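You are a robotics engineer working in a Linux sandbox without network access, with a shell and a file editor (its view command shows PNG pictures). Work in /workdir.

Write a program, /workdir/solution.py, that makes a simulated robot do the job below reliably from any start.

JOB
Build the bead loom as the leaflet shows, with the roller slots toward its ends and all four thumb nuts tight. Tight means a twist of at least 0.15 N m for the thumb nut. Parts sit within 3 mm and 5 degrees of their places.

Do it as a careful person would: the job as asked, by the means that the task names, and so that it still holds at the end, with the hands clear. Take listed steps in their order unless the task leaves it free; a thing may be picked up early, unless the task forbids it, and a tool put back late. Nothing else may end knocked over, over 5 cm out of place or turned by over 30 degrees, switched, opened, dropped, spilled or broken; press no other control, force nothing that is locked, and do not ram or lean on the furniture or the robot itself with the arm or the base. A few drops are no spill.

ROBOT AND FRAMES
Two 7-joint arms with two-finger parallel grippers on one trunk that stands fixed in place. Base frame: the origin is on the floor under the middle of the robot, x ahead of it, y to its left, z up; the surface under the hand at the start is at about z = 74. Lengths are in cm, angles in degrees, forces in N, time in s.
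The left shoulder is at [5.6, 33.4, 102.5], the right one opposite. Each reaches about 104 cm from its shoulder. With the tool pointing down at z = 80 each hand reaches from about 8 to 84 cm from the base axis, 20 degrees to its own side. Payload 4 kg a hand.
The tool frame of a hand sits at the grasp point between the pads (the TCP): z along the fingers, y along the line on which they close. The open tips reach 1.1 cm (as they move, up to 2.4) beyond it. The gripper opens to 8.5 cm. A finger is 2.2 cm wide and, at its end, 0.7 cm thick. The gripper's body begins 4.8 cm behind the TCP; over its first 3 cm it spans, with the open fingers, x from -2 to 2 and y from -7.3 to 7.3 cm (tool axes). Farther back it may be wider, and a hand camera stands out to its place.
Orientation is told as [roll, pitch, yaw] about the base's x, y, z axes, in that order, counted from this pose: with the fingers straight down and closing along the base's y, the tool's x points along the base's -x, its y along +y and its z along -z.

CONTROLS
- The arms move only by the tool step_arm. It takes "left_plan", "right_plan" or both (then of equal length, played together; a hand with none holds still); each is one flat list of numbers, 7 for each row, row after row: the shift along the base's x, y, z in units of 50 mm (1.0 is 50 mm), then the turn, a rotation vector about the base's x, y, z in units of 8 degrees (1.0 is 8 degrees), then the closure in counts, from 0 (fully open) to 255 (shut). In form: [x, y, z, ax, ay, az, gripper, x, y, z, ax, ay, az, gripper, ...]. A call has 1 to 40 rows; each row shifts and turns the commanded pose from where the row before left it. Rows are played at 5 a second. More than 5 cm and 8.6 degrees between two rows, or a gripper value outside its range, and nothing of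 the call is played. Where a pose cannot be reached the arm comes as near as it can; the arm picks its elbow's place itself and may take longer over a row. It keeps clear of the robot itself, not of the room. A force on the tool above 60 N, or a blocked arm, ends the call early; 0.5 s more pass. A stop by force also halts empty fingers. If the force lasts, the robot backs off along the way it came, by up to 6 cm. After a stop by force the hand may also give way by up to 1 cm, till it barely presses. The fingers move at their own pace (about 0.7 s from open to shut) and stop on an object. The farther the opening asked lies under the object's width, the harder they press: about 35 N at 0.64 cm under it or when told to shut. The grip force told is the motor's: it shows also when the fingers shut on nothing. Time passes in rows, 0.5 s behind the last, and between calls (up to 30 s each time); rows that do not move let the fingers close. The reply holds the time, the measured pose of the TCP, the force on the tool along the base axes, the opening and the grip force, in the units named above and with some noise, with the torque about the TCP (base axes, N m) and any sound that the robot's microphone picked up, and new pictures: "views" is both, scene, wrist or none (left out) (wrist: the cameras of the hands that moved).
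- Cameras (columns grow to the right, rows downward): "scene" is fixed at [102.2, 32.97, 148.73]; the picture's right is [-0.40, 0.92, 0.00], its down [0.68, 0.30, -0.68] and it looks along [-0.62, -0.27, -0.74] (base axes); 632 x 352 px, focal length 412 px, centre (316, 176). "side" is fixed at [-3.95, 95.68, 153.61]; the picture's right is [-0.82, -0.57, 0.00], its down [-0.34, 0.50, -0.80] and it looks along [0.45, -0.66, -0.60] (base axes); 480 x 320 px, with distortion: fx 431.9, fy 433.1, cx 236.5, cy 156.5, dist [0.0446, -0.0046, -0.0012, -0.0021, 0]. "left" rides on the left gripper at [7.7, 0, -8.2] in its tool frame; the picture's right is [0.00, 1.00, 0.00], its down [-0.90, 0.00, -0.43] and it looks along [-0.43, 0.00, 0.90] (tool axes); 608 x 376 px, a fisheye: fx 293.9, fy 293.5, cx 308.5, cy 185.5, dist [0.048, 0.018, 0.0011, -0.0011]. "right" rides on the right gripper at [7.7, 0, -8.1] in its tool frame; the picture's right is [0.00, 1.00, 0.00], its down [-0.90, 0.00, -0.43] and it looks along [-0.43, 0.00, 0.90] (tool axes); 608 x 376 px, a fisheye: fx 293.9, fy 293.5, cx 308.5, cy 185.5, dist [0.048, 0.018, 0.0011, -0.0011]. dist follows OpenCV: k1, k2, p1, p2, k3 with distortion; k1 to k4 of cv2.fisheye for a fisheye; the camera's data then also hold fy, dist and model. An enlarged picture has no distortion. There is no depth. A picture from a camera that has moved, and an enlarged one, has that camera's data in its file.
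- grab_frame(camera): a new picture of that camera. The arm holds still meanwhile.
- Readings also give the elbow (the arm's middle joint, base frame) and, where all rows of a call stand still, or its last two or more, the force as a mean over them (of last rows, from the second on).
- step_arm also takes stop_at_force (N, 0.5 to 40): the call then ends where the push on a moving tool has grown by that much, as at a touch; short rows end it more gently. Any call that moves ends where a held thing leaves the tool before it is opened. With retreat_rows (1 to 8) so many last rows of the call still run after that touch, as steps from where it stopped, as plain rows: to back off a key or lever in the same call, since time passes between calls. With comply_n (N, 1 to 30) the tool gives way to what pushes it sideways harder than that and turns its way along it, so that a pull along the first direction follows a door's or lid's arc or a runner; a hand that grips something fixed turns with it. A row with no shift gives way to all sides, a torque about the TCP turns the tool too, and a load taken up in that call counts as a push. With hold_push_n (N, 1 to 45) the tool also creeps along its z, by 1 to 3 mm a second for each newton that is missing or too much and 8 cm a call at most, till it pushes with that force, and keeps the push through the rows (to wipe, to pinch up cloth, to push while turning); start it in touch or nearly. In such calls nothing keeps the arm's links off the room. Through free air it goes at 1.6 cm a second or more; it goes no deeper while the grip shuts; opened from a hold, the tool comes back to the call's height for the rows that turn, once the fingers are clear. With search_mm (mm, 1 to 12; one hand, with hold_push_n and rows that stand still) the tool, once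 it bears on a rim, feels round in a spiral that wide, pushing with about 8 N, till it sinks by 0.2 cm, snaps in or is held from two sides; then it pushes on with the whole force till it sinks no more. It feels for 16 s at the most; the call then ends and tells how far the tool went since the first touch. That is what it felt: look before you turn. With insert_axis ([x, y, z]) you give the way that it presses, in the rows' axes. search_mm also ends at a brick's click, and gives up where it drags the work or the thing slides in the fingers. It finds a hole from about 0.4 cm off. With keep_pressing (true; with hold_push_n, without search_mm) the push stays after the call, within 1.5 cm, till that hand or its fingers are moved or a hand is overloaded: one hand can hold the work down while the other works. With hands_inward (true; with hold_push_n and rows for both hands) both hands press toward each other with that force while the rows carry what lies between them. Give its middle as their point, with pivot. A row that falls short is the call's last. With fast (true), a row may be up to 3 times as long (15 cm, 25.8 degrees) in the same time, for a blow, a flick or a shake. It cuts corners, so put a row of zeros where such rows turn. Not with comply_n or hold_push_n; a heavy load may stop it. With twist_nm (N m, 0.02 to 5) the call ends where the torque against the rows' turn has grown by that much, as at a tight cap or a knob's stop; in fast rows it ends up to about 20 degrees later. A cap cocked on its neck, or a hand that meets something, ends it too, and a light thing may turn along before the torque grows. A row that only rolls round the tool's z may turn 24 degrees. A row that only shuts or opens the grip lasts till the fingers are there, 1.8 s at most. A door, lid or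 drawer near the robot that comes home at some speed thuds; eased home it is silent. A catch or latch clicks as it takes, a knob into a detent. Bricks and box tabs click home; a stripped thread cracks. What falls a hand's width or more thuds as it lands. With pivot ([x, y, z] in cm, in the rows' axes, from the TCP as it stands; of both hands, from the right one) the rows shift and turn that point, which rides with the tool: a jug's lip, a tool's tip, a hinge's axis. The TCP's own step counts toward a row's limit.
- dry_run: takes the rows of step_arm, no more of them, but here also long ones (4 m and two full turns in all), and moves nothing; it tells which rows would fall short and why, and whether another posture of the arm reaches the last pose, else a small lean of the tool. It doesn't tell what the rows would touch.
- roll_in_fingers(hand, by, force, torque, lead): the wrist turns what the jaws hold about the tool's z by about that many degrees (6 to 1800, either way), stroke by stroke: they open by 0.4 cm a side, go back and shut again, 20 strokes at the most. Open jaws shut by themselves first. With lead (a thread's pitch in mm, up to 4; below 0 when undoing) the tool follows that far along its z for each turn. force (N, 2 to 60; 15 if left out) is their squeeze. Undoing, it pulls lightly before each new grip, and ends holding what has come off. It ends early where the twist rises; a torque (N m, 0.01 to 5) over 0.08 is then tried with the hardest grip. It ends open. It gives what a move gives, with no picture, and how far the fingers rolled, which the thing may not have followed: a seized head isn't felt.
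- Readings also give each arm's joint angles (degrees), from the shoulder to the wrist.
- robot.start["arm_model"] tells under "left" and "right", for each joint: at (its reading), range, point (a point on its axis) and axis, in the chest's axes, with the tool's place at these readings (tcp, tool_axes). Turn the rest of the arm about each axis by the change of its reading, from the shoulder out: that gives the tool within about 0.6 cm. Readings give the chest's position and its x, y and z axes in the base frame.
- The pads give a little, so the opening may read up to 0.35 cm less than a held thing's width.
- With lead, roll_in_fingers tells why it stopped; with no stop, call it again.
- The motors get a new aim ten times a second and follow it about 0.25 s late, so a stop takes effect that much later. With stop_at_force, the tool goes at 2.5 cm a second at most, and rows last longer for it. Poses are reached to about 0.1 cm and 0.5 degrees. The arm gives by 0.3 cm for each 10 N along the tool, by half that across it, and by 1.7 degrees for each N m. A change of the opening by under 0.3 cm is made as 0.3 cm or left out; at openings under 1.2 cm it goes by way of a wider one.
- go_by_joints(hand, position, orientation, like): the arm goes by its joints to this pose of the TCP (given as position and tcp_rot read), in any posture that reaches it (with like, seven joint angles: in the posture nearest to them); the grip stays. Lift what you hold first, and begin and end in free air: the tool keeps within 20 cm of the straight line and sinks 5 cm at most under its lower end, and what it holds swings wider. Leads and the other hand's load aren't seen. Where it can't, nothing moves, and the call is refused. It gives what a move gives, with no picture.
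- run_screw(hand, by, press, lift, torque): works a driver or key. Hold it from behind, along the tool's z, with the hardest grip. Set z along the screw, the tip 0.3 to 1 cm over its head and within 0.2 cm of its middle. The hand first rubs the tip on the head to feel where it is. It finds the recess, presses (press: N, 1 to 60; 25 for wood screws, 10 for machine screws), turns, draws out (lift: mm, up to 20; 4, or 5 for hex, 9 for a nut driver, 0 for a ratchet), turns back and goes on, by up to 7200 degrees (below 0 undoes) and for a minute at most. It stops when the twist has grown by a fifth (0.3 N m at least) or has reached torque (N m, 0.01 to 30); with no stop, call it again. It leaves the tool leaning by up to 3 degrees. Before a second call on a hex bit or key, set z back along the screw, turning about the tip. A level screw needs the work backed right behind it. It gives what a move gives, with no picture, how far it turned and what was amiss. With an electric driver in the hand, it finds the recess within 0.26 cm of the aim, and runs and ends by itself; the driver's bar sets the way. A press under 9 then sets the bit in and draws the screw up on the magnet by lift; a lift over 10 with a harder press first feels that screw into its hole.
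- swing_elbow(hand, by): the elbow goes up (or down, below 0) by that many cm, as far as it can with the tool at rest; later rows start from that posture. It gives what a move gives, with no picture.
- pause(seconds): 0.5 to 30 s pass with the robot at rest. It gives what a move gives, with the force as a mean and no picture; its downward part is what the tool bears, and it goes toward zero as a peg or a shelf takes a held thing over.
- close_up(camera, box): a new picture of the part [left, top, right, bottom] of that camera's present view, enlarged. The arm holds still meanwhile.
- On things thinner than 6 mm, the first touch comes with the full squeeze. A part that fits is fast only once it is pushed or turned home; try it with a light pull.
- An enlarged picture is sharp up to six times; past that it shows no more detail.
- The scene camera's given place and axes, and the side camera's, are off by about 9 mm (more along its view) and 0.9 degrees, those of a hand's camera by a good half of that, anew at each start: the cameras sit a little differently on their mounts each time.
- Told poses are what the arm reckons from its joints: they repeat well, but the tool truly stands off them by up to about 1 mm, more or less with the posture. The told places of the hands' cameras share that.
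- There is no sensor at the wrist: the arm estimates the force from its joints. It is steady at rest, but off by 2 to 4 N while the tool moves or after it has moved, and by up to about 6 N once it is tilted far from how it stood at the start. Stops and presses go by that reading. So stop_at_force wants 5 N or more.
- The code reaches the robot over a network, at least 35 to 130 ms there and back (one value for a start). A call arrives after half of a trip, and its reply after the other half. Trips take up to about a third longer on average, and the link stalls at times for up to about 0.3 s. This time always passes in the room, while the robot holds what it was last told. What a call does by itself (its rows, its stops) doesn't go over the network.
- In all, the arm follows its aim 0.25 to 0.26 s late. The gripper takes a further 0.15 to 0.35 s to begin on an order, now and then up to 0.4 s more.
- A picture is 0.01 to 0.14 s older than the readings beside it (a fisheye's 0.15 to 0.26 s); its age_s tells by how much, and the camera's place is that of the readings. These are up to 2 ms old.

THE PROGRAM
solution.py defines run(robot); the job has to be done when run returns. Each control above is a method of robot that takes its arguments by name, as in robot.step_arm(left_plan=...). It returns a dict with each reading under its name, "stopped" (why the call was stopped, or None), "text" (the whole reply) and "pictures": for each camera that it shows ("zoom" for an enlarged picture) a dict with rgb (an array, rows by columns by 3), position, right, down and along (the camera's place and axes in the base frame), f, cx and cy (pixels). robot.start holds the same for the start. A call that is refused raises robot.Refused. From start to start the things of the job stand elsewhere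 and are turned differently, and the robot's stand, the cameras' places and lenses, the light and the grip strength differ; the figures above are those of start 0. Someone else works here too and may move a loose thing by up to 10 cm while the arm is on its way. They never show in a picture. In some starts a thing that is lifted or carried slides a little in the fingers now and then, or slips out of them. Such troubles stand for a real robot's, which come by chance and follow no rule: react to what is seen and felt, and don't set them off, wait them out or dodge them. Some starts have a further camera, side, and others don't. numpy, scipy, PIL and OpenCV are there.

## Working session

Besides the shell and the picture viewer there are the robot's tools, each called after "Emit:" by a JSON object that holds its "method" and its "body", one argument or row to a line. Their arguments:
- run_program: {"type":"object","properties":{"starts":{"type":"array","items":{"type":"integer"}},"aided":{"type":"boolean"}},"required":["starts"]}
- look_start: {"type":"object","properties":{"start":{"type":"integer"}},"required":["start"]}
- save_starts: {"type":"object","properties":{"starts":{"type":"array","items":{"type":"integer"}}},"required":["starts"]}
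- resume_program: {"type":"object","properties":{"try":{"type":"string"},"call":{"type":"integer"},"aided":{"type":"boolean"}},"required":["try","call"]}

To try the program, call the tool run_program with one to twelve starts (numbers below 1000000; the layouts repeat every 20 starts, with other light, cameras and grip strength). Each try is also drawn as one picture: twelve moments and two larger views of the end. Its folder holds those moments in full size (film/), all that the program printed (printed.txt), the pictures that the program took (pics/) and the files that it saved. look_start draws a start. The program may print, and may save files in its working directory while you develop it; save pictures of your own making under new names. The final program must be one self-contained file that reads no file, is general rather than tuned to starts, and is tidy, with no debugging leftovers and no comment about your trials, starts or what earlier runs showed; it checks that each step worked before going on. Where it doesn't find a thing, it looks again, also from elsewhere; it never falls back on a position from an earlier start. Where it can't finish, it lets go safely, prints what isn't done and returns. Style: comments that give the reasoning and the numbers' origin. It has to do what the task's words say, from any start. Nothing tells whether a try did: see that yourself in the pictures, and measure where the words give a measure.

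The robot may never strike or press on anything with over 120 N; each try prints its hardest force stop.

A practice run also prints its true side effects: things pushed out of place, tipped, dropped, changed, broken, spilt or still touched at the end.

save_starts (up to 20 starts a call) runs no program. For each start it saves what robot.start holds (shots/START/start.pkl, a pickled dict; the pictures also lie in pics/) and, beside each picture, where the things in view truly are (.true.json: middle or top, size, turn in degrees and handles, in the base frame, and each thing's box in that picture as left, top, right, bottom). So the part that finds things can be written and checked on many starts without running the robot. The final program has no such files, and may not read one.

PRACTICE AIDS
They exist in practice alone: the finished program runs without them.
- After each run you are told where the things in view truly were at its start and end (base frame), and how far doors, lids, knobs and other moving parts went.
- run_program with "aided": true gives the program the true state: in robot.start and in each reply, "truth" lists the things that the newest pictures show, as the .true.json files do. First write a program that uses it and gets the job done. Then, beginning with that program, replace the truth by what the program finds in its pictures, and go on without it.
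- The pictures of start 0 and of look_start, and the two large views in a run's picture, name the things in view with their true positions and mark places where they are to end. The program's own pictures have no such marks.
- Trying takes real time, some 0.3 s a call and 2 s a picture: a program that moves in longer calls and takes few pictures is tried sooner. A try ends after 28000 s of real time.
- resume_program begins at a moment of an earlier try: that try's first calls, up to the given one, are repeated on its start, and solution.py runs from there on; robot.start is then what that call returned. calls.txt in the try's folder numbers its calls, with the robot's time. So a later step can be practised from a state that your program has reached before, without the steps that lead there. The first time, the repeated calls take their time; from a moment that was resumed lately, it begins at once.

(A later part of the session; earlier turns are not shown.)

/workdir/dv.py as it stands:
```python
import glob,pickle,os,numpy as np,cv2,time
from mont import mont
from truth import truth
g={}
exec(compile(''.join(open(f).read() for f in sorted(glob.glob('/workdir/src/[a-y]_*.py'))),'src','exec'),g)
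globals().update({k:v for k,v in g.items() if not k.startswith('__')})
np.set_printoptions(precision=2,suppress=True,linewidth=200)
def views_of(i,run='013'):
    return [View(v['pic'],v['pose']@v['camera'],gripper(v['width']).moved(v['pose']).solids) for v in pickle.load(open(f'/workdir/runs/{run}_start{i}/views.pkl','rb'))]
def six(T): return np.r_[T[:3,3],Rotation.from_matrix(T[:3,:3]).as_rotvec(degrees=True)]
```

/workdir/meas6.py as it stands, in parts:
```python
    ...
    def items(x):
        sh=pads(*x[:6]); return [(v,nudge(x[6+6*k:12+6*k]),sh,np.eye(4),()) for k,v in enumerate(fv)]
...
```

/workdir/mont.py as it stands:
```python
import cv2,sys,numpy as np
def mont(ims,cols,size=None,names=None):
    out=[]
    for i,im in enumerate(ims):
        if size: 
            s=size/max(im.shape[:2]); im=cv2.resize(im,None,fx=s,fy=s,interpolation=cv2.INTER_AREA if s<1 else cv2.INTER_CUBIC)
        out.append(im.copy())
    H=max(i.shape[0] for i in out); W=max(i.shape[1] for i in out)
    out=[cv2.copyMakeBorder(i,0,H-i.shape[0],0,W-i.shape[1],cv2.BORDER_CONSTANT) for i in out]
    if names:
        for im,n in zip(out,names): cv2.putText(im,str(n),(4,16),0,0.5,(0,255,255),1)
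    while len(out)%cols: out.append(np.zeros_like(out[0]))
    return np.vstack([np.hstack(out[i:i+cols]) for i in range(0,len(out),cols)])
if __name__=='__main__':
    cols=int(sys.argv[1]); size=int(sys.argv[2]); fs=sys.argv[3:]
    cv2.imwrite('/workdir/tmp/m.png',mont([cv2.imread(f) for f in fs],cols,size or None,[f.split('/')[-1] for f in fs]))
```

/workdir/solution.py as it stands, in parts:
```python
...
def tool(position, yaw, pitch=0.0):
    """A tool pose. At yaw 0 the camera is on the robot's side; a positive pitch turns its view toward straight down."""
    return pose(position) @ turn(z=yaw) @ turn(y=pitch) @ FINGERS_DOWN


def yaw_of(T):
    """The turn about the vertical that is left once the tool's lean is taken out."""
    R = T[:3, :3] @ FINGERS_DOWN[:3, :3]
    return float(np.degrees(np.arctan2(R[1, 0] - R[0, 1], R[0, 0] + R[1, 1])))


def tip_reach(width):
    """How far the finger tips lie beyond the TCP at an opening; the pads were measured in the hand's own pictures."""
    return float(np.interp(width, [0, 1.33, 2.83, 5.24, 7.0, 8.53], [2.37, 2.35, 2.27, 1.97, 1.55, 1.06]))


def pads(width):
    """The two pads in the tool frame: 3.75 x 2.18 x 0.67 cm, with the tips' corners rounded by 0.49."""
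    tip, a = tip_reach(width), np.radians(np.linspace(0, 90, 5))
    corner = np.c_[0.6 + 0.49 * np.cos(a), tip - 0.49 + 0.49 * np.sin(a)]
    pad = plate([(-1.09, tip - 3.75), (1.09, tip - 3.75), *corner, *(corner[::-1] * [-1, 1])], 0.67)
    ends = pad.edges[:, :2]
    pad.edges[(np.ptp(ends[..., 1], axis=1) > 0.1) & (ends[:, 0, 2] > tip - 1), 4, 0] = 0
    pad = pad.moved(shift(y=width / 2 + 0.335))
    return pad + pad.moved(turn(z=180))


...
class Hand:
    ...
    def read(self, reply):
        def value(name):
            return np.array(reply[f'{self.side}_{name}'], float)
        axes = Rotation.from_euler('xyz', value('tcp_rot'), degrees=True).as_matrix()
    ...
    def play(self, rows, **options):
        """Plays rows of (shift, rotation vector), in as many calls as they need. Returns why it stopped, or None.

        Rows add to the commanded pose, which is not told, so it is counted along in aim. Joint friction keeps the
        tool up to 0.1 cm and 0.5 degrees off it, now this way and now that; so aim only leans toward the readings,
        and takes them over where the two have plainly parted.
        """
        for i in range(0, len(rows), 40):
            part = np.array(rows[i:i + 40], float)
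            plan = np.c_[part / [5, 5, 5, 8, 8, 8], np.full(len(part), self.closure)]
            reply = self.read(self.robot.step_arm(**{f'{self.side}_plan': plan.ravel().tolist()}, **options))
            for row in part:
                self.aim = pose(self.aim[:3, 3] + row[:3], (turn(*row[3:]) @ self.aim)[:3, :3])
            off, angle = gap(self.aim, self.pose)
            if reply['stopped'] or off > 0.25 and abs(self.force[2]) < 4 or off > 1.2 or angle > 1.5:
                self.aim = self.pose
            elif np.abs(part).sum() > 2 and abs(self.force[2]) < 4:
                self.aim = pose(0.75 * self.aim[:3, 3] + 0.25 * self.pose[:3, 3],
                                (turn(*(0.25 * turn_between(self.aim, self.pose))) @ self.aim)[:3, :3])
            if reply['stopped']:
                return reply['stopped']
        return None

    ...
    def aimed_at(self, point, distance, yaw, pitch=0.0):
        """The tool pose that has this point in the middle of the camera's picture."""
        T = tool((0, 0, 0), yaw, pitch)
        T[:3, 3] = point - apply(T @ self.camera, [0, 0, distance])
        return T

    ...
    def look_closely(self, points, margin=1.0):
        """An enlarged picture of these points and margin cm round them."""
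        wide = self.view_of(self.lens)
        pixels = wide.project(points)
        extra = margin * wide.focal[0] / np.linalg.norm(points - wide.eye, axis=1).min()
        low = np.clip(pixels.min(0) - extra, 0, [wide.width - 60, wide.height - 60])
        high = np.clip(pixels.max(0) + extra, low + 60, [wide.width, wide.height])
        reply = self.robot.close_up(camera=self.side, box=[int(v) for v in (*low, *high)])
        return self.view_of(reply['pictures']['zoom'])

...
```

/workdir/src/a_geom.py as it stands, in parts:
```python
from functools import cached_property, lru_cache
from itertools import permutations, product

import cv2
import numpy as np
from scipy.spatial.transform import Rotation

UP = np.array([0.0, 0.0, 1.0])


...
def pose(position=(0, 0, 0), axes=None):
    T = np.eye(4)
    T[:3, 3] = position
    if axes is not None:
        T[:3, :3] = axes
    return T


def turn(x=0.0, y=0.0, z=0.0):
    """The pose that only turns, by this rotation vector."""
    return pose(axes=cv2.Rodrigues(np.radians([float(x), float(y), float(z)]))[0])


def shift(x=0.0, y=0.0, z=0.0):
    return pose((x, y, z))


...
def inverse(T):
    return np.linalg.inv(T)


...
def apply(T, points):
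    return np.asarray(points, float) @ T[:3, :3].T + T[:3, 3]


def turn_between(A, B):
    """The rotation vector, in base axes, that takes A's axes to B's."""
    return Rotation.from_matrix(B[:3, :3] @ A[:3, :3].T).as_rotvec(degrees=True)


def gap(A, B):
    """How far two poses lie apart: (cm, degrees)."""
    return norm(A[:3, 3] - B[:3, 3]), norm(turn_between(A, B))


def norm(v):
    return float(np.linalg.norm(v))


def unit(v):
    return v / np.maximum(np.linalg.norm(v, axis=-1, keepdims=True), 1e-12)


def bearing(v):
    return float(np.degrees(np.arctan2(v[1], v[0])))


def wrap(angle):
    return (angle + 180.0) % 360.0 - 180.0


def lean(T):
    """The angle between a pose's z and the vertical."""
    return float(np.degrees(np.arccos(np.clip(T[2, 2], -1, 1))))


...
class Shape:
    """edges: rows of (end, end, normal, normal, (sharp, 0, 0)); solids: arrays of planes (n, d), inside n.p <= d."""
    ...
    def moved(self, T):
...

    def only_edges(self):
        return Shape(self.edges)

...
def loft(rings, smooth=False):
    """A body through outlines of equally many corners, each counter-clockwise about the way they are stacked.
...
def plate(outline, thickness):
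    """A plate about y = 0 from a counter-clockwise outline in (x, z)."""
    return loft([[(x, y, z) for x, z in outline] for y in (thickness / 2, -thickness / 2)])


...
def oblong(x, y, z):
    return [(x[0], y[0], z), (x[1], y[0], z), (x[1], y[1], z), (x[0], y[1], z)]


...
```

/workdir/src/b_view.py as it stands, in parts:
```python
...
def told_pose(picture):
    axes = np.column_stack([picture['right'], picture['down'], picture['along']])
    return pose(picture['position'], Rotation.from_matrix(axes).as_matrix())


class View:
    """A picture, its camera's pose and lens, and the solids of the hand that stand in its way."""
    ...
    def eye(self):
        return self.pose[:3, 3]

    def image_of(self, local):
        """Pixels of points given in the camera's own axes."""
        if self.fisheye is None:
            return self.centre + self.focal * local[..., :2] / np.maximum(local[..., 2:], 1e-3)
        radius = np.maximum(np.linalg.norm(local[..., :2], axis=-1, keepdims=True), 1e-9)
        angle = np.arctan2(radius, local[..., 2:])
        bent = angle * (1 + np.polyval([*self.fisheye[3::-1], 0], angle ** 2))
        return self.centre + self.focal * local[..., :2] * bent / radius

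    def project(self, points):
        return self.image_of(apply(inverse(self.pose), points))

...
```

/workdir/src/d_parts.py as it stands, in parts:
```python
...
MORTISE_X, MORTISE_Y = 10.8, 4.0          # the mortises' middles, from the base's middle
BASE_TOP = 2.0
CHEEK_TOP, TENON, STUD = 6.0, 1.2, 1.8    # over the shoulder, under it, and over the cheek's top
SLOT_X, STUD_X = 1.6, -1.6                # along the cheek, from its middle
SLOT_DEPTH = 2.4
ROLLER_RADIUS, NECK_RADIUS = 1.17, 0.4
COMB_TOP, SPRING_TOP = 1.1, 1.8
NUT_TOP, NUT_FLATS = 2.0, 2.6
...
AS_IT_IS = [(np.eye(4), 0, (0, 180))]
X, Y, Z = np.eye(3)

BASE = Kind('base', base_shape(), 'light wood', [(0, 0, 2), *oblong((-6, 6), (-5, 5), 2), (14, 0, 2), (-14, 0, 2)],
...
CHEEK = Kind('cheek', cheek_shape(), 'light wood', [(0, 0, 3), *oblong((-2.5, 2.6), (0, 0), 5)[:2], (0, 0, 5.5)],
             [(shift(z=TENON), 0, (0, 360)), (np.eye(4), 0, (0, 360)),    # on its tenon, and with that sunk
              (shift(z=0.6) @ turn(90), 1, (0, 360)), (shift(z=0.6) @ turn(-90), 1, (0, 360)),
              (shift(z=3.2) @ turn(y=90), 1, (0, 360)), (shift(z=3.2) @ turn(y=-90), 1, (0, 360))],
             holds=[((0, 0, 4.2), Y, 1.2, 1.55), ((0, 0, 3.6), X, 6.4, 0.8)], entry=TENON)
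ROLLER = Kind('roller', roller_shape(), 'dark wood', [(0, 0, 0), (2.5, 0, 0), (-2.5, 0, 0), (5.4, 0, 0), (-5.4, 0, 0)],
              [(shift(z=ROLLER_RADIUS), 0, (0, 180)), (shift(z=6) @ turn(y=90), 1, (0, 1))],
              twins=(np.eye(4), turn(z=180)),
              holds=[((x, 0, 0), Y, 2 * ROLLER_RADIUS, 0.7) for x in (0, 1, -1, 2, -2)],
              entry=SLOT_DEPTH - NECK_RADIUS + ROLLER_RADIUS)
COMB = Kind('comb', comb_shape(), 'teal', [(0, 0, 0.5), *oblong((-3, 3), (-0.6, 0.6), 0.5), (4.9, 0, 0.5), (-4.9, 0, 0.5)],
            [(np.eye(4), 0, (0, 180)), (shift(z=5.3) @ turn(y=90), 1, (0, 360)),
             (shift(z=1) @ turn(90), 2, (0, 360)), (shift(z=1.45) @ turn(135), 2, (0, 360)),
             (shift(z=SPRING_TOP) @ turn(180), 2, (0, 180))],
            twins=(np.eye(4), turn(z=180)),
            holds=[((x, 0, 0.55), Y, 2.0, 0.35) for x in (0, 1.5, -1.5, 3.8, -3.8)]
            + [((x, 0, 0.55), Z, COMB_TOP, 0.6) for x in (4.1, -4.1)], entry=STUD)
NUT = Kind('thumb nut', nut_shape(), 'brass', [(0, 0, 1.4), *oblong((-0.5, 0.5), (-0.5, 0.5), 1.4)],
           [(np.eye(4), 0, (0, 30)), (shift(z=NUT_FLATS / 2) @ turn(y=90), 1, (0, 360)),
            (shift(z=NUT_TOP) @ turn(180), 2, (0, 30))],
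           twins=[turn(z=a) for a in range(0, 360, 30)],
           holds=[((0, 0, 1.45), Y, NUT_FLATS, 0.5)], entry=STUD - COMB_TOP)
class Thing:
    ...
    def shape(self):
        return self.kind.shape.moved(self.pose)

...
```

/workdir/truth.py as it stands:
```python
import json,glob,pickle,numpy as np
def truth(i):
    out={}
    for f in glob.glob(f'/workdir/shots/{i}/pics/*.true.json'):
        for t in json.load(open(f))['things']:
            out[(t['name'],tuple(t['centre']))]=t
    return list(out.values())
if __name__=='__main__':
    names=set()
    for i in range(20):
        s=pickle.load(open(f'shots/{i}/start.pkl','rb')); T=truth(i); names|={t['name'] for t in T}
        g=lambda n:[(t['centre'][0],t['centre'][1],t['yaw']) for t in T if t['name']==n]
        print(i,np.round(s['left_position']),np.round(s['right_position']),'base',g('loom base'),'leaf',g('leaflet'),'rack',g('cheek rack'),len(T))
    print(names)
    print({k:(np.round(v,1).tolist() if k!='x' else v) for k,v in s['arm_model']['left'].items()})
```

View /workdir/start0/pics/000_scene.png

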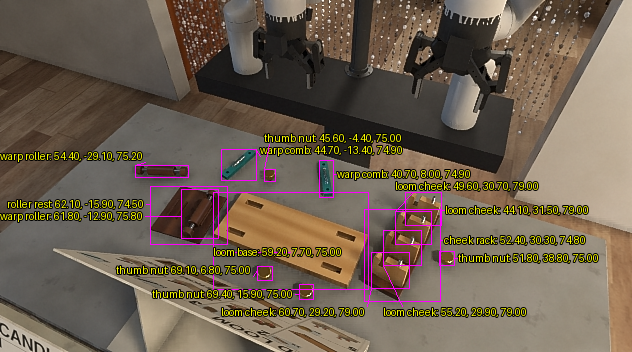

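```bash
cd /workdir && ls runs/012_start3 runs/011_start3; cut -c1-330 runs/012_start3/log.txt | head -45; echo; cut -c1-300 runs/011_start3/log.txt | tail -22; cat exp/n2.py
```

```text
runs/011_start3:
calls.txt
film
film.png
log.txt
p0.jpg
p1.jpg
p2.jpg
p20.jpg
p3.jpg
pics
printed.txt
solution.py

runs/012_start3:
calls.txt
film
film.png
log.txt
printed.txt
solution.py
tight 0.15 606.9 [50.51, -5.41, 86.36] -45.9 M 0.16 w 2.6 33.2 [(75.0, -90.0), (84.1, -61.0)] ['stopped in row 3 (right hand): the torque grew by the amount asked; the commanded pose is now the measured one']
tight 0.2 612.0 [50.48, -5.41, 86.36] -47.2 M 0.24 w 2.6 32.8 [(75.0, -90.0), (84.1, -62.0)] ['stopped in row 4 (right hand): the torque grew by the amount asked; the commanded pose is now the measured one']
tight 0.25 617.8 [50.45, -5.41, 86.33] -48.6 M 0.2 w 2.6 32.5 [(75.0, -90.0), (84.1, -62.0)] ['stopped in row 5 (right hand): the torque grew by the amount asked; the commanded pose is now the measured one']
tight 0.3 623.6 [50.42, -5.38, 86.34] -47.9 M 0.16 w 2.6 32.6 [(75.0, -90.0), (84.1, -62.0)] ['stopped in row 4 (right hand): the torque grew by the amount asked; the commanded pose is now the measured one']
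tight 0.35 628.6 [50.4, -5.36, 86.37] -47.6 M 0.21 w 2.6 32.6 [(75.0, -90.0), (84.1, -62.0)] ['stopped in row 4 (right hand): the torque grew by the amount asked; the commanded pose is now the measured one']
tight 0.4 635.7 [50.37, -5.38, 86.41] -51.3 M 0.28 w 2.64 32.5 [(75.0, -90.0), (84.1, -62.0)] ['stopped in row 8 (right hand): the torque grew by the amount asked; the commanded pose is now the measured one']
tight 0.5 641.5 [50.34, -5.35, 86.47] -48.5 M 0.33 w 2.6 33.1 [(75.0, -90.0), (84.1, -62.0)] ['stopped in row 5 (right hand): the torque grew by the amount asked; the commanded pose is now the measured one']
tight 0.6 648.8 [50.27, -5.3, 86.47] -51.6 M 0.19 w 2.64 32.6 [(75.0, -90.0), (84.1, -62.0)] ['stopped in row 9 (right hand): the torque grew by the amount asked; the commanded pose is now the measured one']
free 0.08 1 652.1 [50.27, -5.29, 86.48] -46.5 M 0.18 w 3.52 0.1 [(75.0, -90.0), (84.1, -62.0)] ['stopped in row 3 (right hand): the torque grew by the amount asked; the commanded pose is now the measured one']
free 0.08 8 655.0 [50.27, -5.31, 86.48] -49.6 M 0.12 w 3.52 0.0 [(75.0, -90.0), (84.1, -62.0)] ['stopped in row 2 (right hand): the torque grew by the amount asked; the commanded pose is now the measured one']
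free 0.08 20 657.8 [50.28, -5.36, 86.49] -48.1 M 0.22 w 3.52 0.0 [(75.0, -90.0), (84.1, -62.0)] ['stopped in row 2 (right hand): the torque grew by the amount asked; the commanded pose is now the measured one']
free 0.1 1 661.7 [50.25, -5.37, 86.49] -50.0 M 0.14 w 3.52 0.0 [(75.0, -90.0), (84.1, -62.0)] ['stopped in row 5 (right hand): the torque grew by the amount asked; the commanded pose is now the measured one']
free 0.1 8 664.6 [50.26, -5.4, 86.38] -47.6 M 0.14 w 3.52 0.1 [(75.0, -90.0), (84.1, -62.0)] ['stopped in row 2 (right hand): the torque grew by the amount asked; the commanded pose is now the measured one']
free 0.1 20 669.2 [50.26, -5.35, 86.35] 154.7 M 0.13 w 3.52 0.0 [(75.0, -90.0), (84.1, -62.0)] []
free 0.12 1 674.5 [50.29, -5.39, 86.38] -47.2 M 0.14 w 3.52 0.1 [(75.0, -90.0), (84.1, -62.0)] ['stopped in row 4 (right hand): the torque grew by the amount asked; the commanded pose is now the measured one']
free 0.12 8 677.5 [50.33, -5.37, 86.35] -54.0 M 0.11 w 3.52 0.0 [(75.0, -90.0), (84.1, -62.0)] ['stopped in row 3 (right hand): the torque grew by the amount asked; the commanded pose is now the measured one']
free 0.12 20 681.9 [50.35, -5.37, 86.3] 154.5 M 0.17 w 3.52 0.1 [(75.0, -90.0), (84.1, -62.0)] []
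free 0.15 1 693.1 [50.34, -5.42, 86.33] -80.1 M 0.13 w 3.52 0.0 [(75.0, -90.0), (84.1, -62.0)] []
free 0.15 8 698.4 [50.27, -5.44, 86.31] -125.4 M 0.17 w 3.52 0.1 [(75.0, -90.0), (84.1, -62.0)] []
free 0.15 20 703.6 [50.38, -5.32, 86.43] 154.4 M 0.15 w 3.52 0.1 [(75.0, -90.0), (84.1, -62.0)] []
free 0.2 1 714.9 [50.39, -5.39, 86.28] -79.8 M 0.1 w 3.52 0.1 [(75.0, -90.0), (84.1, -62.0)] []
free 0.2 8 719.6 [50.36, -5.38, 86.33] -125.4 M 0.1 w 3.52 0.0 [(75.0, -90.0), (84.1, -62.0)] []
free 0.2 20 726.7 [50.35, -5.41, 86.35] 154.4 M 0.05 w 3.52 0.0 [(75.0, -90.0), (84.1, -62.0)] []
weak 182 0.15 733.2 [50.36, -5.37, 86.33] -46.4 M 0.11 w 2.6 17.8 [(75.0, -90.0), (84.1, -61.0)] ['stopped in row 3 (right hand): the torque grew by the amount asked; the commanded pose is now the measured one']
weak 182 0.2 738.4 [50.35, -5.37, 86.35] -47.4 M 0.08 w 2.6 17.7 [(75.0, -90.0), (84.1, -62.0)] ['stopped in row 4 (right hand): the torque grew by the amount asked; the commanded pose is now the measured one']
weak 182 0.25 744.4 [50.33, -5.37, 86.35] -49.0 M 0.31 w 2.64 17.9 [(75.0, -90.0), (84.1, -62.0)] ['stopped in row 5 (right hand): the torque grew by the amount asked; the commanded pose is now the measured one']
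weak 182 0.3 752.2 [50.3, -5.32, 86.37] -51.7 M 0.21 w 2.64 19.3 [(75.0, -90.0), (84.1, -62.0)] ['stopped in row 8 (right hand): the torque grew by the amount asked; the commanded pose is now the measured one']
weak 186 0.15 757.1 [50.31, -5.3, 86.41] -46.0 M 0.18 w 2.6 18.2 [(75.0, -90.0), (84.1, -61.0)] ['stopped in row 3 (right hand): the torque grew by the amount asked; the commanded pose is now the measured one']
weak 186 0.2 763.2 [50.29, -5.28, 86.41] -49.0 M 0.23 w 2.64 18.6 [(75.0, -90.0), (84.1, -62.0)] ['stopped in row 5 (right hand): the torque grew by the amount asked; the commanded pose is now the measured one']
weak 186 0.25 769.2 [50.23, -5.24, 86.42] -49.5 M 0.22 w 2.64 18.2 [(75.0, -90.0), (84.1, -62.0)] ['stopped in row 6 (right hand): the torque grew by the amount asked; the commanded pose is now the measured one']
weak 186 0.3 782.3 [50.26, -5.25, 86.47] -79.6 M 0.41 w 2.64 18.2 [(75.0, -90.0), (84.1, -62.0)] []
weak 190 0.15 787.5 [50.23, -5.24, 86.39] -46.7 M 0.15 w 2.6 19.2 [(75.0, -90.0), (84.1, -61.0)] ['stopped in row 3 (right hand): the torque grew by the amount asked; the commanded pose is now the measured one']
weak 190 0.2 792.6 [50.22, -5.23, 86.41] -47.8 M 0.29 w 2.6 19.1 [(75.0, -90.0), (84.1, -62.0)] ['stopped in row 4 (right hand): the torque grew by the amount asked; the commanded pose is now the measured one']
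weak 190 0.25 799.6 [50.19, -5.23, 86.44] -50.6 M 0.27 w 2.64 19.7 [(75.0, -90.0), (84.1, -62.0)] ['stopped in row 7 (right hand): the torque grew by the amount asked; the commanded pose is now the measured one']
weak 190 0.3 812.5 [50.22, -5.17, 86.49] -80.0 M 0.34 w 2.64 19.3 [(75.0, -90.0), (84.1, -62.0)] []
rif 0.2 826.8 [50.22, -5.28, 86.54] -49.9 M 0.15 w 3.93 0.0 [(75.0, -90.0), (84.1, -60.0)] ['fingers rolled: 2.0', 'strokes: 2', 'stopped: the twist at the wrist rose to the torque asked for']
rif 0.3 839.2 [50.26, -5.3, 86.59] -59.9 M 0.24 w 3.96 0.1 [(75.0, -90.0), (84.1, -58.0)] ['fingers rolled: 2.0', 'strokes: 2', 'stopped: the twist at the wrist rose to the torque asked for']
rif 0.6 846.5 [50.4, -5.29, 86.57] -119.8 M 0.27 w 4.08 0.0 [(75.0, -91.0), (84.1, -62.0)] ['fingers rolled: 60.0', 'strokes: 1']

stroke 544.9 [50.53, -5.39, 86.35] -75.6 F [0.9, 1.1, 0.3] M 0.22 w 2.68 [('loom ba', 75.0, -90.0), ('thumb n', 84.1, -19.0)] []
   mz 0.2 [0.2, 0.2, 0.2, 0.2]
stroke 550.3 [50.54, -5.38, 86.34] -105.0 F [-0.2, -1.1, 0.2] M 0.19 w 2.68 [('loom ba', 75.0, -90.0), ('thumb n', 84.1, -48.0)] []
   mz 0.17 [0.17, 0.17, 0.17, 0.17]
stroke 555.8 [50.55, -5.4, 86.33] -135.1 F [-1.0, -0.8, 0.1] M 0.28 w 2.64 [('loom ba', 75.0, -90.0), ('thumb n', 84.1, -62.0)] []
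   mz 0.24 [0.25, 0.24, 0.24, 0.23]
stroke 561.6 [50.53, -5.4, 86.33] -165.0 F [1.6, -1.4, -1.2] M 0.22 w 2.64 [('loom ba', 75.0, -90.0), ('thumb n', 84.1, -62.0)] []
   mz 0.2 [0.21, 0.2, 0.2, 0.19]
stroke 568.2 [50.46, -5.43, 86.35] 164.9 F [1.1, -0.2, -0.5] M 0.31 w 2.6 [('loom ba', 75.0, -90.0), ('thumb n', 84.1, -62.0)] []
   mz 0.302 [0.31, 0.3, 0.3, 0.3]
stroke 574.9 [50.52, -5.42, 86.42] 135.0 F [0.0, 0.2, 0.4] M 0.2 w 2.64 [('loom ba', 75.0, -90.0), ('thumb n', 84.1, -62.0)] []
   mz 0.195 [0.2, 0.2, 0.19, 0.19]
stroke 580.9 [50.48, -5.47, 86.34] 104.7 F [-0.9, -0.5, -0.6] M 0.27 w 2.64 [('loom ba', 75.0, -90.0), ('thumb n', 84.1, -62.0)] []
   mz 0.25 [0.25, 0.25, 0.25, 0.25]
stroke 586.7 [50.47, -5.42, 86.31] 74.8 F [-1.9, -0.1, 0.3] M 0.21 w 2.64 [('loom ba', 75.0, -90.0), ('thumb n', 84.1, -62.0)] []
   mz 0.188 [0.19, 0.19, 0.19, 0.18]
 back 597.0 [50.52, -5.4, 86.34] -45.3 F [1.6, -0.1, -0.8] M 0.07 w 3.52 [('loom ba', 75.0, -90.0), ('thumb n', 84.1, -62.0)] []
   mz 0.075 [0.08, 0.07, 0.08, 0.07, 0.07, 0.08]
 shut 604.9 [50.52, -5.42, 86.36] -45.4 F [1.5, -0.3, -0.8] M 0.08 w 2.6 [('loom ba', 75.0, -90.0), ('thumb n', 84.1, -62.0)] []
   mz 0.08 [0.08, 0.08, 0.08, 0.08, 0.08, 0.08]
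stroke 612.3 [50.48, -5.42, 86.33] -51.0 F [-1.4, 0.2, -0.7] M 0.01 w 2.68 [('loom ba', 75.0, -90.0), ('thumb n', 84.1, -53.0)] ['stopped in row 2 (right hand): the torque grew by the amount asked; th']
   mz 0.028 [0.02, 0.02, 0.03, 0.04]
def run(robot):
    cl=[255]
    def step(rows,tag,**o):
        plan=np.c_[np.array(rows,float)/[5,5,5,8,8,8],np.full(len(rows),cl[0])]
        r=robot.step_arm(right_plan=plan.ravel().tolist(),**o)
        tr=[(t['name'][:7],t['centre'][2],t['yaw']) for t in r.get('truth',[]) if t['name']=='loom base' or t['name']=='thumb nut' and t['centre'][2]>80]
        if tag: log(tag,r['clock'],r['right_position'],r['right_tcp_rot'][2],'F',r['right_contact_force'],'M',r['right_wrist_torque'][2],'w',r['right_grip_width'],tr,[e[:70] for e in extra(r) if 'truth' not in e])
        return r
    Z=[0]*6
    def roll(a,n): return [[0,0,0,0,0,a]]*n
    def pic(n):
        p=robot.close_up(camera='right',box=[230,130,390,290])['pictures']['zoom']; cv2.imwrite(f'p{n}.jpg',p['rgb'][:,:,::-1])
    def mz(n=6): 
        m=[robot.pause(seconds=.5)['right_wrist_torque'][2] for _ in range(n)]; log('   mz',np.round(np.mean(m),3),m)
    r=robot.start
    log(r["right joints allow a turn about the tool's z of"])
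    for k in range(4):
        turned=(-45.3-r['right_tcp_rot'][2])%360
        cl[0]=150; step([Z,Z],'')
        n=int(np.ceil(turned/20))
        step(roll(turned/n,n)+[[0,0,-.04,0,0,0]],' back'); pic(k); mz()
        cl[0]=255; step([Z,Z],' shut'); mz()
        for j in range(8):
            r=step(roll(-10,3),'stroke',twist_nm=.4); mz(4)
            if r['stopped']: break
        if r['stopped']: break
    pic(20)
```

```bash
cd /workdir && python3 -c "
import pickle,numpy as np
s=pickle.load(open('shots/0/start.pkl','rb'))
print(s.keys()); print(s['text'][:1500] if 'text' in s else '')
m=s['arm_model']['left']; P=np.array(m['point']); print(P, m['range'], np.linalg.norm(P[3]-P[1]), np.linalg.norm(P[5]-P[3]))
"; grep -h -i -E "leave|left the|slip|stopp" runs/00[67]*/log.txt | cut -c1-400 | head
```

```text
dict_keys(['stopped', 'text', 'clock', 'left_position', 'left_tcp_rot', 'left_contact_force', 'left_wrist_torque', 'left_grip_width', 'left_finger_force', 'left_joint angles', 'left_elbow', 'right_position', 'right_tcp_rot', 'right_contact_force', 'right_wrist_torque', 'right_grip_width', 'right_finger_force', 'right_joint angles', 'right_elbow', 'chest position', 'chest axes', 'pictures', 'arm_model'])
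clock: 0.0
left_position: [45.14, 30.33, 107.92]
left_tcp_rot: [0.0, -0.1, 0.0]
left_contact_force: [0.0, 0.0, 0.0]
left_wrist_torque: [0.0, 0.0, 0.0]
left_grip_width: 8.5
left_finger_force: 0.0
left_joint angles: [-46.1, 30.1, -81.1, 86.3, 29.7, 88.7, 145.6]
left_elbow: [19.49, 48.51, 139.2]
right_position: [37.63, -1.48, 98.46]
right_tcp_rot: [0.1, 0.0, 0.0]
right_contact_force: [0.0, 0.0, 0.0]
right_wrist_torque: [0.0, 0.0, 0.0]
right_grip_width: 8.5
right_finger_force: 0.1
right_joint angles: [42.7, 21.9, -2.9, 90.8, 1.1, 67.2, 134.2]
right_elbow: [17.91, -22.8, 141.5]
chest position: [-0.01, -0.0, 102.46]
chest axes: [[1.0, -0.0004, 0.0], [0.0004, 1.0, 0.0], [0.0, 0.0, 1.0]]
[[  6.    33.   -12.84]
 [  5.61  33.37   0.  ]
 [ 12.46  41.42  18.21]
 [ 19.46  48.56  36.73]
 [ 36.36  36.34  36.61]
 [ 45.1   30.36  36.39]
 [ 45.11  30.34  19.65]] [[-175.0, 175.0], [-126.0, 126.0], [-175.0, 175.0], [2.0, 145.0], [-175.0, 175.0], [-117.0, 117.0], [-175.0, 175.0]] 42.090990722481216 31.444637062621666
down t 130.6 p [50.61 14.75 81.07] rot [0.3, 0.5, -90.2] F [0.4 0.4 2. ] M [-0.27 -0.02  0.26] w 1.2 33.3 ["stopped in row 8 (left hand): the force on the tool changed by as much as was asked; the commanded pose now lies on the row's line, as far along as the tool got"]
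down t 164.5 p [42.63 14.81 81.1 ] rot [-0.4, 0.4, -90.1] F [-0.5  0.2  1.9] M [-0.16 -0.02  0.04] w 1.2 32.8 ["stopped in row 8 (left hand): the force on the tool changed by as much as was asked; the commanded pose now lies on the row's line, as far along as the tool got"]
```

```bash
cd /workdir && mkdir -p old && cp -r src old/src1 && python3 - <<'EOF'
import re
s=open('src/a_geom.py').read()
s=s.replace("""from itertools import permutations, product

import cv2
import numpy as np
from scipy.spatial.transform import Rotation

UP = np.array([0.0, 0.0, 1.0])
""","""from itertools import product

import cv2
import numpy as np
from scipy.optimize import least_squares, linear_sum_assignment
from scipy.spatial.transform import Rotation

X, Y, UP = np.eye(3)


class Trouble(Exception):
    \"\"\"Something went otherwise than meant, near this point if one is known. A fresh look and a new try may cure it.\"\"\"

    def __init__(self, what, near=None):
        super().__init__(what)
        self.near = near
""")
s=s.replace('''def bearing(v):
    return float(np.degrees(np.arctan2(v[1], v[0])))
''','''def bearing(v):
    return np.degrees(np.arctan2(v[..., 1], v[..., 0]))
''')
s=s.replace('''def lean(T):
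    """The angle between a pose's z and the vertical."""
    return float(np.degrees(np.arccos(np.clip(T[2, 2], -1, 1))))
''','''def angle(a, b):
    """The angle between unit vectors."""
    return np.degrees(np.arccos(np.clip((a * b).sum(-1), -1, 1)))
''')
s=s.replace("def wrap(angle):\n    return (angle + 180.0) % 360.0 - 180.0","def wrap(degrees):\n    return (degrees + 180.0) % 360.0 - 180.0")
s=s.replace('''    def only_edges(self):''','''    def contains(self, points, margin=0.0):
        """Which points lie in one of the solids, or within the margin of it."""
        return np.any([(points @ s[:, :3].T - s[:, 3]).max(1) < margin for s in self.solids], axis=0)

    def only_edges(self):''')
open('src/a_geom.py','w').write(s)
s=open('src/b_view.py').read()
s=s.replace("""        angle = np.arctan2(radius, local[..., 2:])
        bent = angle * (1 + np.polyval([*self.fisheye[3::-1], 0], angle ** 2))""","""        off_axis = np.arctan2(radius, local[..., 2:])
        bent = off_axis * (1 + np.polyval([*self.fisheye[3::-1], 0], off_axis ** 2))""")
open('src/b_view.py','w').write(s)
s=open('src/d_parts.py').read()
s=s.replace("X, Y, Z = np.eye(3)\n","")
s=s.replace("(x, 0, 0.55), Z, COMB_TOP","(x, 0, 0.55), UP, COMB_TOP")
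s=s.replace("for x in (0, 1, -1, 2, -2)]","for x in (0, 1, 2, 5.2)]")
s=s.replace("for x in (0, 1.5, -1.5, 3.8, -3.8)]\n            + [((x, 0, 0.55), UP, COMB_TOP, 0.6) for x in (4.1, -4.1)]","for x in (0, 1.5, 3.8)] + [((4.1, 0, 0.55), UP, COMB_TOP, 0.6)]")
s=s.replace("""            (shift(z=NUT_TOP) @ turn(180), 2, (0, 30))],""","""            (shift(z=0.7) @ turn(y=60), 1, (0, 360)), (shift(z=NUT_TOP) @ turn(180), 2, (0, 30))],""")
s+='''

class Seat:
    """A place in the loom, told in the base's frame."""

    def __init__(self, kind, T):
        self.kind, self.pose, self.done = kind, T, False


def seats():
    """All twelve, in the leaflet's order. One end is the other turned round, with the slots toward the outside."""
    shoulder = BASE_TOP + 0.05    # the parts are seen to ride this much over what bears them
    top = shoulder + CHEEK_TOP
    one_end = {CHEEK: [shift(MORTISE_X, y, shoulder) for y in (-MORTISE_Y, MORTISE_Y)],
               ROLLER: [shift(MORTISE_X + SLOT_X, 0, top - SLOT_DEPTH + NECK_RADIUS) @ turn(z=90)],
               COMB: [shift(MORTISE_X + STUD_X, 0, top) @ turn(z=90)],
               NUT: [shift(MORTISE_X + STUD_X, y, top + COMB_TOP) for y in (-MORTISE_Y, MORTISE_Y)]}
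    return [Seat(kind, turn(z=end) @ T) for kind, poses in one_end.items() for end in (0, 180) for T in poses]
'''
open('src/d_parts.py','w').write(s)
EOF
cat > src/e_hand.py <<'EOF'


# ---------------------------------------------------------------------------
# A hand
# ---------------------------------------------------------------------------

FINGERS_DOWN = pose(axes=np.diag([-1.0, 1.0, -1.0]))
FULLY_OPEN = 8.52
STILL = np.zeros(6)


def tool(position, yaw, pitch=0.0):
    """A tool pose. At yaw 0 the camera is on the robot's side; a positive pitch turns its view toward straight down."""
    return pose(position) @ turn(z=yaw) @ turn(y=pitch) @ FINGERS_DOWN


def yaw_of(T):
    """The turn about the vertical that is left once the tool's lean is taken out."""
    R = T[:3, :3] @ FINGERS_DOWN[:3, :3]
    return float(np.degrees(np.arctan2(R[1, 0] - R[0, 1], R[0, 0] + R[1, 1])))


def lean_of(T):
    return angle(T[..., :3, 2], -UP)


def tip_reach(width):
    """How far the finger tips lie beyond the TCP at an opening; the pads were measured in the hand's own pictures."""
    return float(np.interp(width, [0, 1.33, 2.83, 5.24, 7.0, 8.53], [2.37, 2.35, 2.27, 1.97, 1.55, 1.06]))


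def pads(width):
    """The two pads in the tool frame: 3.75 x 2.18 x 0.67 cm, with the tips' corners rounded by 0.49."""
    tip, a = tip_reach(width), np.radians(np.linspace(0, 90, 5))
    corner = np.c_[0.6 + 0.49 * np.cos(a), tip - 0.49 + 0.49 * np.sin(a)]
    pad = plate([(-1.09, tip - 3.75), (1.09, tip - 3.75), *corner, *(corner[::-1] * [-1, 1])], 0.67)
    ends = pad.edges[:, :2]
    pad.edges[(np.ptp(ends[..., 1], axis=1) > 0.1) & (ends[:, 0, 2] > tip - 1), 4, 0] = 0    # no edges in the rounding
    pad = pad.moved(shift(y=width / 2 + 0.335))
    return pad + pad.moved(turn(z=180))


def jaw_pieces(width, tip):
    """Both fingers and the palm as pairs of oblongs in the tool frame, measured in the other hand's pictures."""
    side = width / 2
    levels = [oblong((-half, half), span, z) for half, span, z in [
        (2.0, (0, 4.0), -10.2), (2.0, (0.5, 6.3 + side / 4), -7.6),                          # links
        (1.45, (side, side + 3.1), tip - 4.65), (1.1, (side, side + 1.3), tip - 3.75),       # knuckle
        (1.1, (side, side + 1.25), tip - 0.65), (1.1, (side, side + 0.7), tip - 0.35),       # pad and its back
        (0.75, (side, side + 0.7), tip)]]
    finger = np.array(list(zip(levels, levels[1:])))
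    return [*finger, *(finger * [-1, -1, 1]), np.array([oblong((-2, 2), (-3.8, 3.8), z) for z in (-10.2, -5.1)])]


@lru_cache(None)
def jaws(width):
    """Solids that enclose what the camera sees of its own hand, with 0.15 cm to spare."""
    pieces = jaw_pieces(width, tip_reach(width))
    return Shape((), [loft(piece).solids[0] + [0, 0, 0, 0.15] for piece in pieces])


@lru_cache(None)
def skin(opening, width):
    """Points on the outside of the whole hand at an opening, with the tips as far out as they come at width."""
    def faces(piece, spacing):
        points = np.array(piece, float)[:, [0, 1, 3, 2]].reshape(2, 2, 2, 3)
        for axis in range(3):
            first, last = np.split(points, 2, axis)
            count = int(np.linalg.norm(last - first, axis=-1).max() / spacing) + 2
            points = np.concatenate([first + t * (last - first) for t in np.linspace(0, 1, count)], axis)
        inner = np.zeros(points.shape[:3], bool)
        inner[1:-1, 1:-1, 1:-1] = True
        return points[~inner]
    blocks = [((-4.5, 4.5), (-4.5, 4.5), (-36, -10.2)), ((-5.4, -3), (-2.5, 2.5), (-12.3, -8.3)),    # body
              ((6.5, 9.8), (-1.3, 1.3), (-12.7, -8)), ((3.3, 7.6), (-4.6, 4.6), (-17.2, -13.4))]     # camera
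    return np.vstack([faces(p, 0.45 if p[0, 0, 2] > -4 else 0.9) for p in jaw_pieces(opening, tip_reach(width))]
                     + [faces([oblong(x, y, h) for h in z], 2.0) for x, y, z in blocks])


def way(A, B, spin, step, turn_step=8.0):
    """Poses along the straight line from A to B, turning by spin about the vertical; long ways ease in and out."""
    lean_change = turn_between(A, turn(z=-spin) @ B)
    count = int(np.ceil(max(gap(A, B)[0] / step, (abs(spin) + norm(lean_change)) / turn_step, 1)))
    shares = np.ones(count) if count < 3 else np.r_[0.5, np.ones(count - 1), 0.5]
    return [pose(A[:3, 3] + t * (B[:3, 3] - A[:3, 3]), (turn(z=t * spin) @ turn(*(t * lean_change)) @ A)[:3, :3])
            for t in np.cumsum(shares) / shares.sum()]


def rows_through(poses):
    return [np.r_[B[:3, 3] - A[:3, 3], turn_between(A, B)] for A, B in zip(poses, poses[1:])]


class Hand:
    """One arm with its gripper and camera. load is the part that it holds, at its pose in the tool frame."""

    def __init__(self, robot, side):
        self.robot, self.side = robot, side
        self.sign = 1 if side == 'left' else -1
        self.closure, self.load, self.load_width = 0, None, None
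        self.read(robot.start)
        self.aim = self.pose
        model = robot.start['arm_model'][side]
        joints = np.array(model['point']) + robot.start['chest position']
        self.shoulder = joints[1]
        self.upper_arm, self.lower_arm = norm(joints[3] - joints[1]), norm(joints[5] - joints[3])
        self.hand_length = norm(np.subtract(model['tcp'], model['point'][5]))
        self.lens = robot.start['pictures'][side]
        self.camera = inverse(self.pose) @ told_pose(self.lens)

    def read(self, reply):
        def value(name):
            return np.array(reply[f'{self.side}_{name}'], float)
        axes = Rotation.from_euler('xyz', value('tcp_rot'), degrees=True).as_matrix()
        self.pose = pose(value('position'), axes) @ FINGERS_DOWN
        self.force, self.joints = value('contact_force'), value('joint angles')
        self.width, self.squeeze = float(value('grip_width')), float(value('finger_force'))
        return reply

    # -- reach; these take one tool pose or a stack of them --

    def wrist(self, T):
        """From the shoulder to the wrist."""
        return T[..., :3, 3] - self.hand_length * T[..., :3, 2] - self.shoulder

    def forearm(self, T):
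        """The way that the forearm points, with the elbow up."""
        wrist = self.wrist(T)
        span, along = np.linalg.norm(wrist, axis=-1, keepdims=True), unit(wrist)
        cos = np.clip((span ** 2 + self.lower_arm ** 2 - self.upper_arm ** 2) / (2 * span * self.lower_arm), -1, 1)
        return along * cos - unit(UP - along * along[..., 2:]) * np.sqrt(1 - cos ** 2)

    def winding(self, T):
        """How far the last joint is wound from its stop, 0 to 360 degrees.

        The stop lies where the camera points at the elbow. The elbow hangs outward, which is worth about 10 degrees.
        """
        return (self.sign * bearing(np.einsum('...i,...ij->...j', -self.forearm(T), T[..., :3, :3])) + 10) % 360

    def strain(self, T):
        """What a pose costs the arm: 0 if it is easy, infinite if it is out of reach."""
        span, longest = np.linalg.norm(self.wrist(T), axis=-1), self.upper_arm + self.lower_arm
        bend, to_stop = angle(self.forearm(T), T[..., :3, 2]), np.abs(wrap(self.winding(T)))
        # The elbow folds to a span of 24.3 cm and the wrist bends by 117 degrees. A straight wrist swings wildly.
        # Beyond 24 cm on the other side the other hand is in the way.
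        possible = ((span > 27) & (span < longest - 1.5) & (bend > 15) & (bend < 112) & (to_stop > 12)
                    & (self.sign * T[..., 1, 3] > -24))
        excess = [(span - longest + 6) / 4, (38 - span) / 8, (bend - 100) / 10, (35 - bend) / 10, (35 - to_stop) / 20]
        return np.where(possible, sum(np.maximum(e, 0) ** 2 for e in excess), np.inf)

    def spin(self, A, B):
        """The turn about the vertical that takes the tool from A, near where it is, to B without passing the stop."""
        wound = self.winding(A)
        wound += 360 * round((180 - self.joints[6] - wound) / 360)
        wanted = self.sign * (self.winding(B) - wound) + wrap(bearing(self.wrist(B)) - bearing(self.wrist(A)))
        return wanted + wrap(yaw_of(B) - yaw_of(A) - wanted)

    def plan_of(self, rows):
        plan = np.c_[np.array(rows) / [5, 5, 5, 8, 8, 8], np.full(len(rows), self.closure)]
        return {f'{self.side}_plan': plan.ravel().tolist()}

    def can_reach(self, T):
        """The robot's own word on coming down to T from above."""
        above = shift(z=10) @ T
        rows = rows_through([self.aim, *way(self.aim, above, self.spin(self.aim, above), 15.0, 30.0), T])
        return f'{self.side} hand would fall short' not in self.robot.dry_run(**self.plan_of(rows))

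    # -- moving --

    def play(self, rows, **options):
        """Plays rows of (shift, rotation vector), in as many calls as they need. Returns why it stopped, or None.

        Rows add to the commanded pose, which is not told, so it is counted along in aim. Joint friction keeps the
        tool up to 0.1 cm and 0.5 degrees off it, now this way and now that; so aim only leans toward the readings,
        and takes them over where the two have plainly parted.
        """
        for i in range(0, len(rows), 40):
            part = rows[i:i + 40]
            stopped = self.read(self.robot.step_arm(**self.plan_of(part), **options))['stopped']
            for row in part:
                self.aim = pose(self.aim[:3, 3] + row[:3], (turn(*row[3:]) @ self.aim)[:3, :3])
            (off, turned), free = gap(self.aim, self.pose), abs(self.force[2]) < 4
            if stopped or off > (0.25 if free else 1.2) or turned > 1.5:
                self.aim = self.pose
            elif free and np.abs(part).sum() > 2:
                self.aim = pose(0.75 * self.aim[:3, 3] + 0.25 * self.pose[:3, 3],
                                (turn(*(0.25 * turn_between(self.aim, self.pose))) @ self.aim)[:3, :3])
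            if self.load and self.width < self.load_width - 0.6:
                name, self.load = self.load.kind.name, None
                raise Trouble(f'a {name} slipped out of the fingers', self.pose[:3, 3])
            if stopped:
                return stopped
        return None

    def follow(self, poses, **options):
        """Goes through the poses and comes to rest at the last."""
        if not (np.abs(poses[-1][:3, 3] - self.shoulder) < 110).all():
            raise Trouble('a reckoning led out of the room')
        stopped = self.play(rows_through([self.aim, *poses]) + [STILL], **options)
        off, turned = gap(self.pose, poses[-1])
        if off > 0.5 or turned > 3:
            raise Trouble(f'the {self.side} hand fell short ({stopped or "out of reach"})', self.pose[:3, 3])

    def go(self, T, step=3.0, **options):
        """Moves straight to a pose nearby, turning the shorter way."""
        self.follow(way(self.aim, T, wrap(yaw_of(T) - yaw_of(self.aim)), step), **options)

    def feel_to(self, T, step, force):
        """Moves toward T until it touches. Returns whether it did."""
        rows = rows_through([self.aim, *way(self.aim, T, wrap(yaw_of(T) - yaw_of(self.aim)), step)])
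        return self.play(rows + [STILL], stop_at_force=force) is not None

    def open_to(self, width):
        """Sets the closure for the rows to come."""
        self.closure = int(np.clip(round(255 * (1 - width / FULLY_OPEN)), 0, 255))

    def grip(self, width):
        self.open_to(width)
        self.play([STILL] * 3)

    def let_go(self, width):
        self.load = None
        self.grip(width)

    def body(self):
        """Points on the hand and its load in the tool frame, for the opening that it has and for the one asked."""
        widths = {round(self.width * 2) / 2, round(2 * FULLY_OPEN * (1 - self.closure / 255)) / 2}
        return np.vstack([skin(w, w) for w in widths] + ([self.load.shape.corners] if self.load else []))

    # -- looking --

    def aimed_at(self, point, distance, yaw, pitch=0.0):
        """The tool pose that has this point in the middle of the camera's picture."""
        T = tool((0, 0, 0), yaw, pitch)
        T[:3, 3] = point - apply(T @ self.camera, [0, 0, distance])
        return T

    def view_of(self, picture):
        return View(picture, self.pose @ self.camera, jaws(round(self.width, 1)).moved(self.pose).solids)

    def look(self):
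        return self.view_of(self.robot.grab_frame(camera=self.side)['pictures'][self.side])

    def enlarge(self, low, high):
        reply = self.robot.close_up(camera=self.side, box=[int(v) for v in (*low, *high)])
        return self.view_of(reply['pictures']['zoom'])

    def look_closely(self, points, margin):
        """An enlarged picture of these points and margin cm round them."""
        wide = self.view_of(self.lens)
        pixels = wide.project(points)
        extra = margin * wide.focal[0] / np.linalg.norm(points - wide.eye, axis=1).min()
        low = np.clip(pixels.min(0) - extra, 0, [wide.width - 60, wide.height - 60])
        return self.enlarge(low, np.clip(pixels.max(0) + extra, low + 60, [wide.width, wide.height]))
EOF
python3 - <<'EOF'
import sys; sys.path.insert(0,'/workdir')
from dv import *
print(skin(3.2,2.0).shape, len(jaws(3.0).solids))
EOF
grep -h -i "fall short" -r /workdir/runs/*/log.txt /workdir/runs/*/printed.txt 2>/dev/null | cut -c1-500 | head -5
```

```text
(2574, 3) 13
{'stopped': None, 'text': 'right hand would fall short: row 2, 3 (row 2: joint 4 at its end (1 is at the shoulder); short by 33.4 cm and 0.0 degrees; another posture of the arm reaches the last pose)', 'right hand would fall short': 'row 2, 3 (row 2: joint 4 at its end (1 is at the shoulder); short by 33.4 cm and 0.0 degrees; another posture of the arm reaches the last pose)', 'truth': [{'name': 'loom base', 'centre': [46.5, 3.8, 75.0], 'size': [30.0, 12.4, 2.0], 'yaw': -90.0, 'tilt': 0, 'foot_t
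{'stopped': None, 'text': 'left hand would fall short: row 1 (row 1: joint 4 at its end (1 is at the shoulder); short by 10.4 cm and 0.0 degrees; no clear posture reaches the last pose from here; it does with the tool turned by [-21.0, -21.0, 0.0] degrees about the base axes)', 'left hand would fall short': 'row 1 (row 1: joint 4 at its end (1 is at the shoulder); short by 10.4 cm and 0.0 degrees; no clear posture reaches the last pose from here; it does with the tool turned by [-21.0, -21.0, 0.
```

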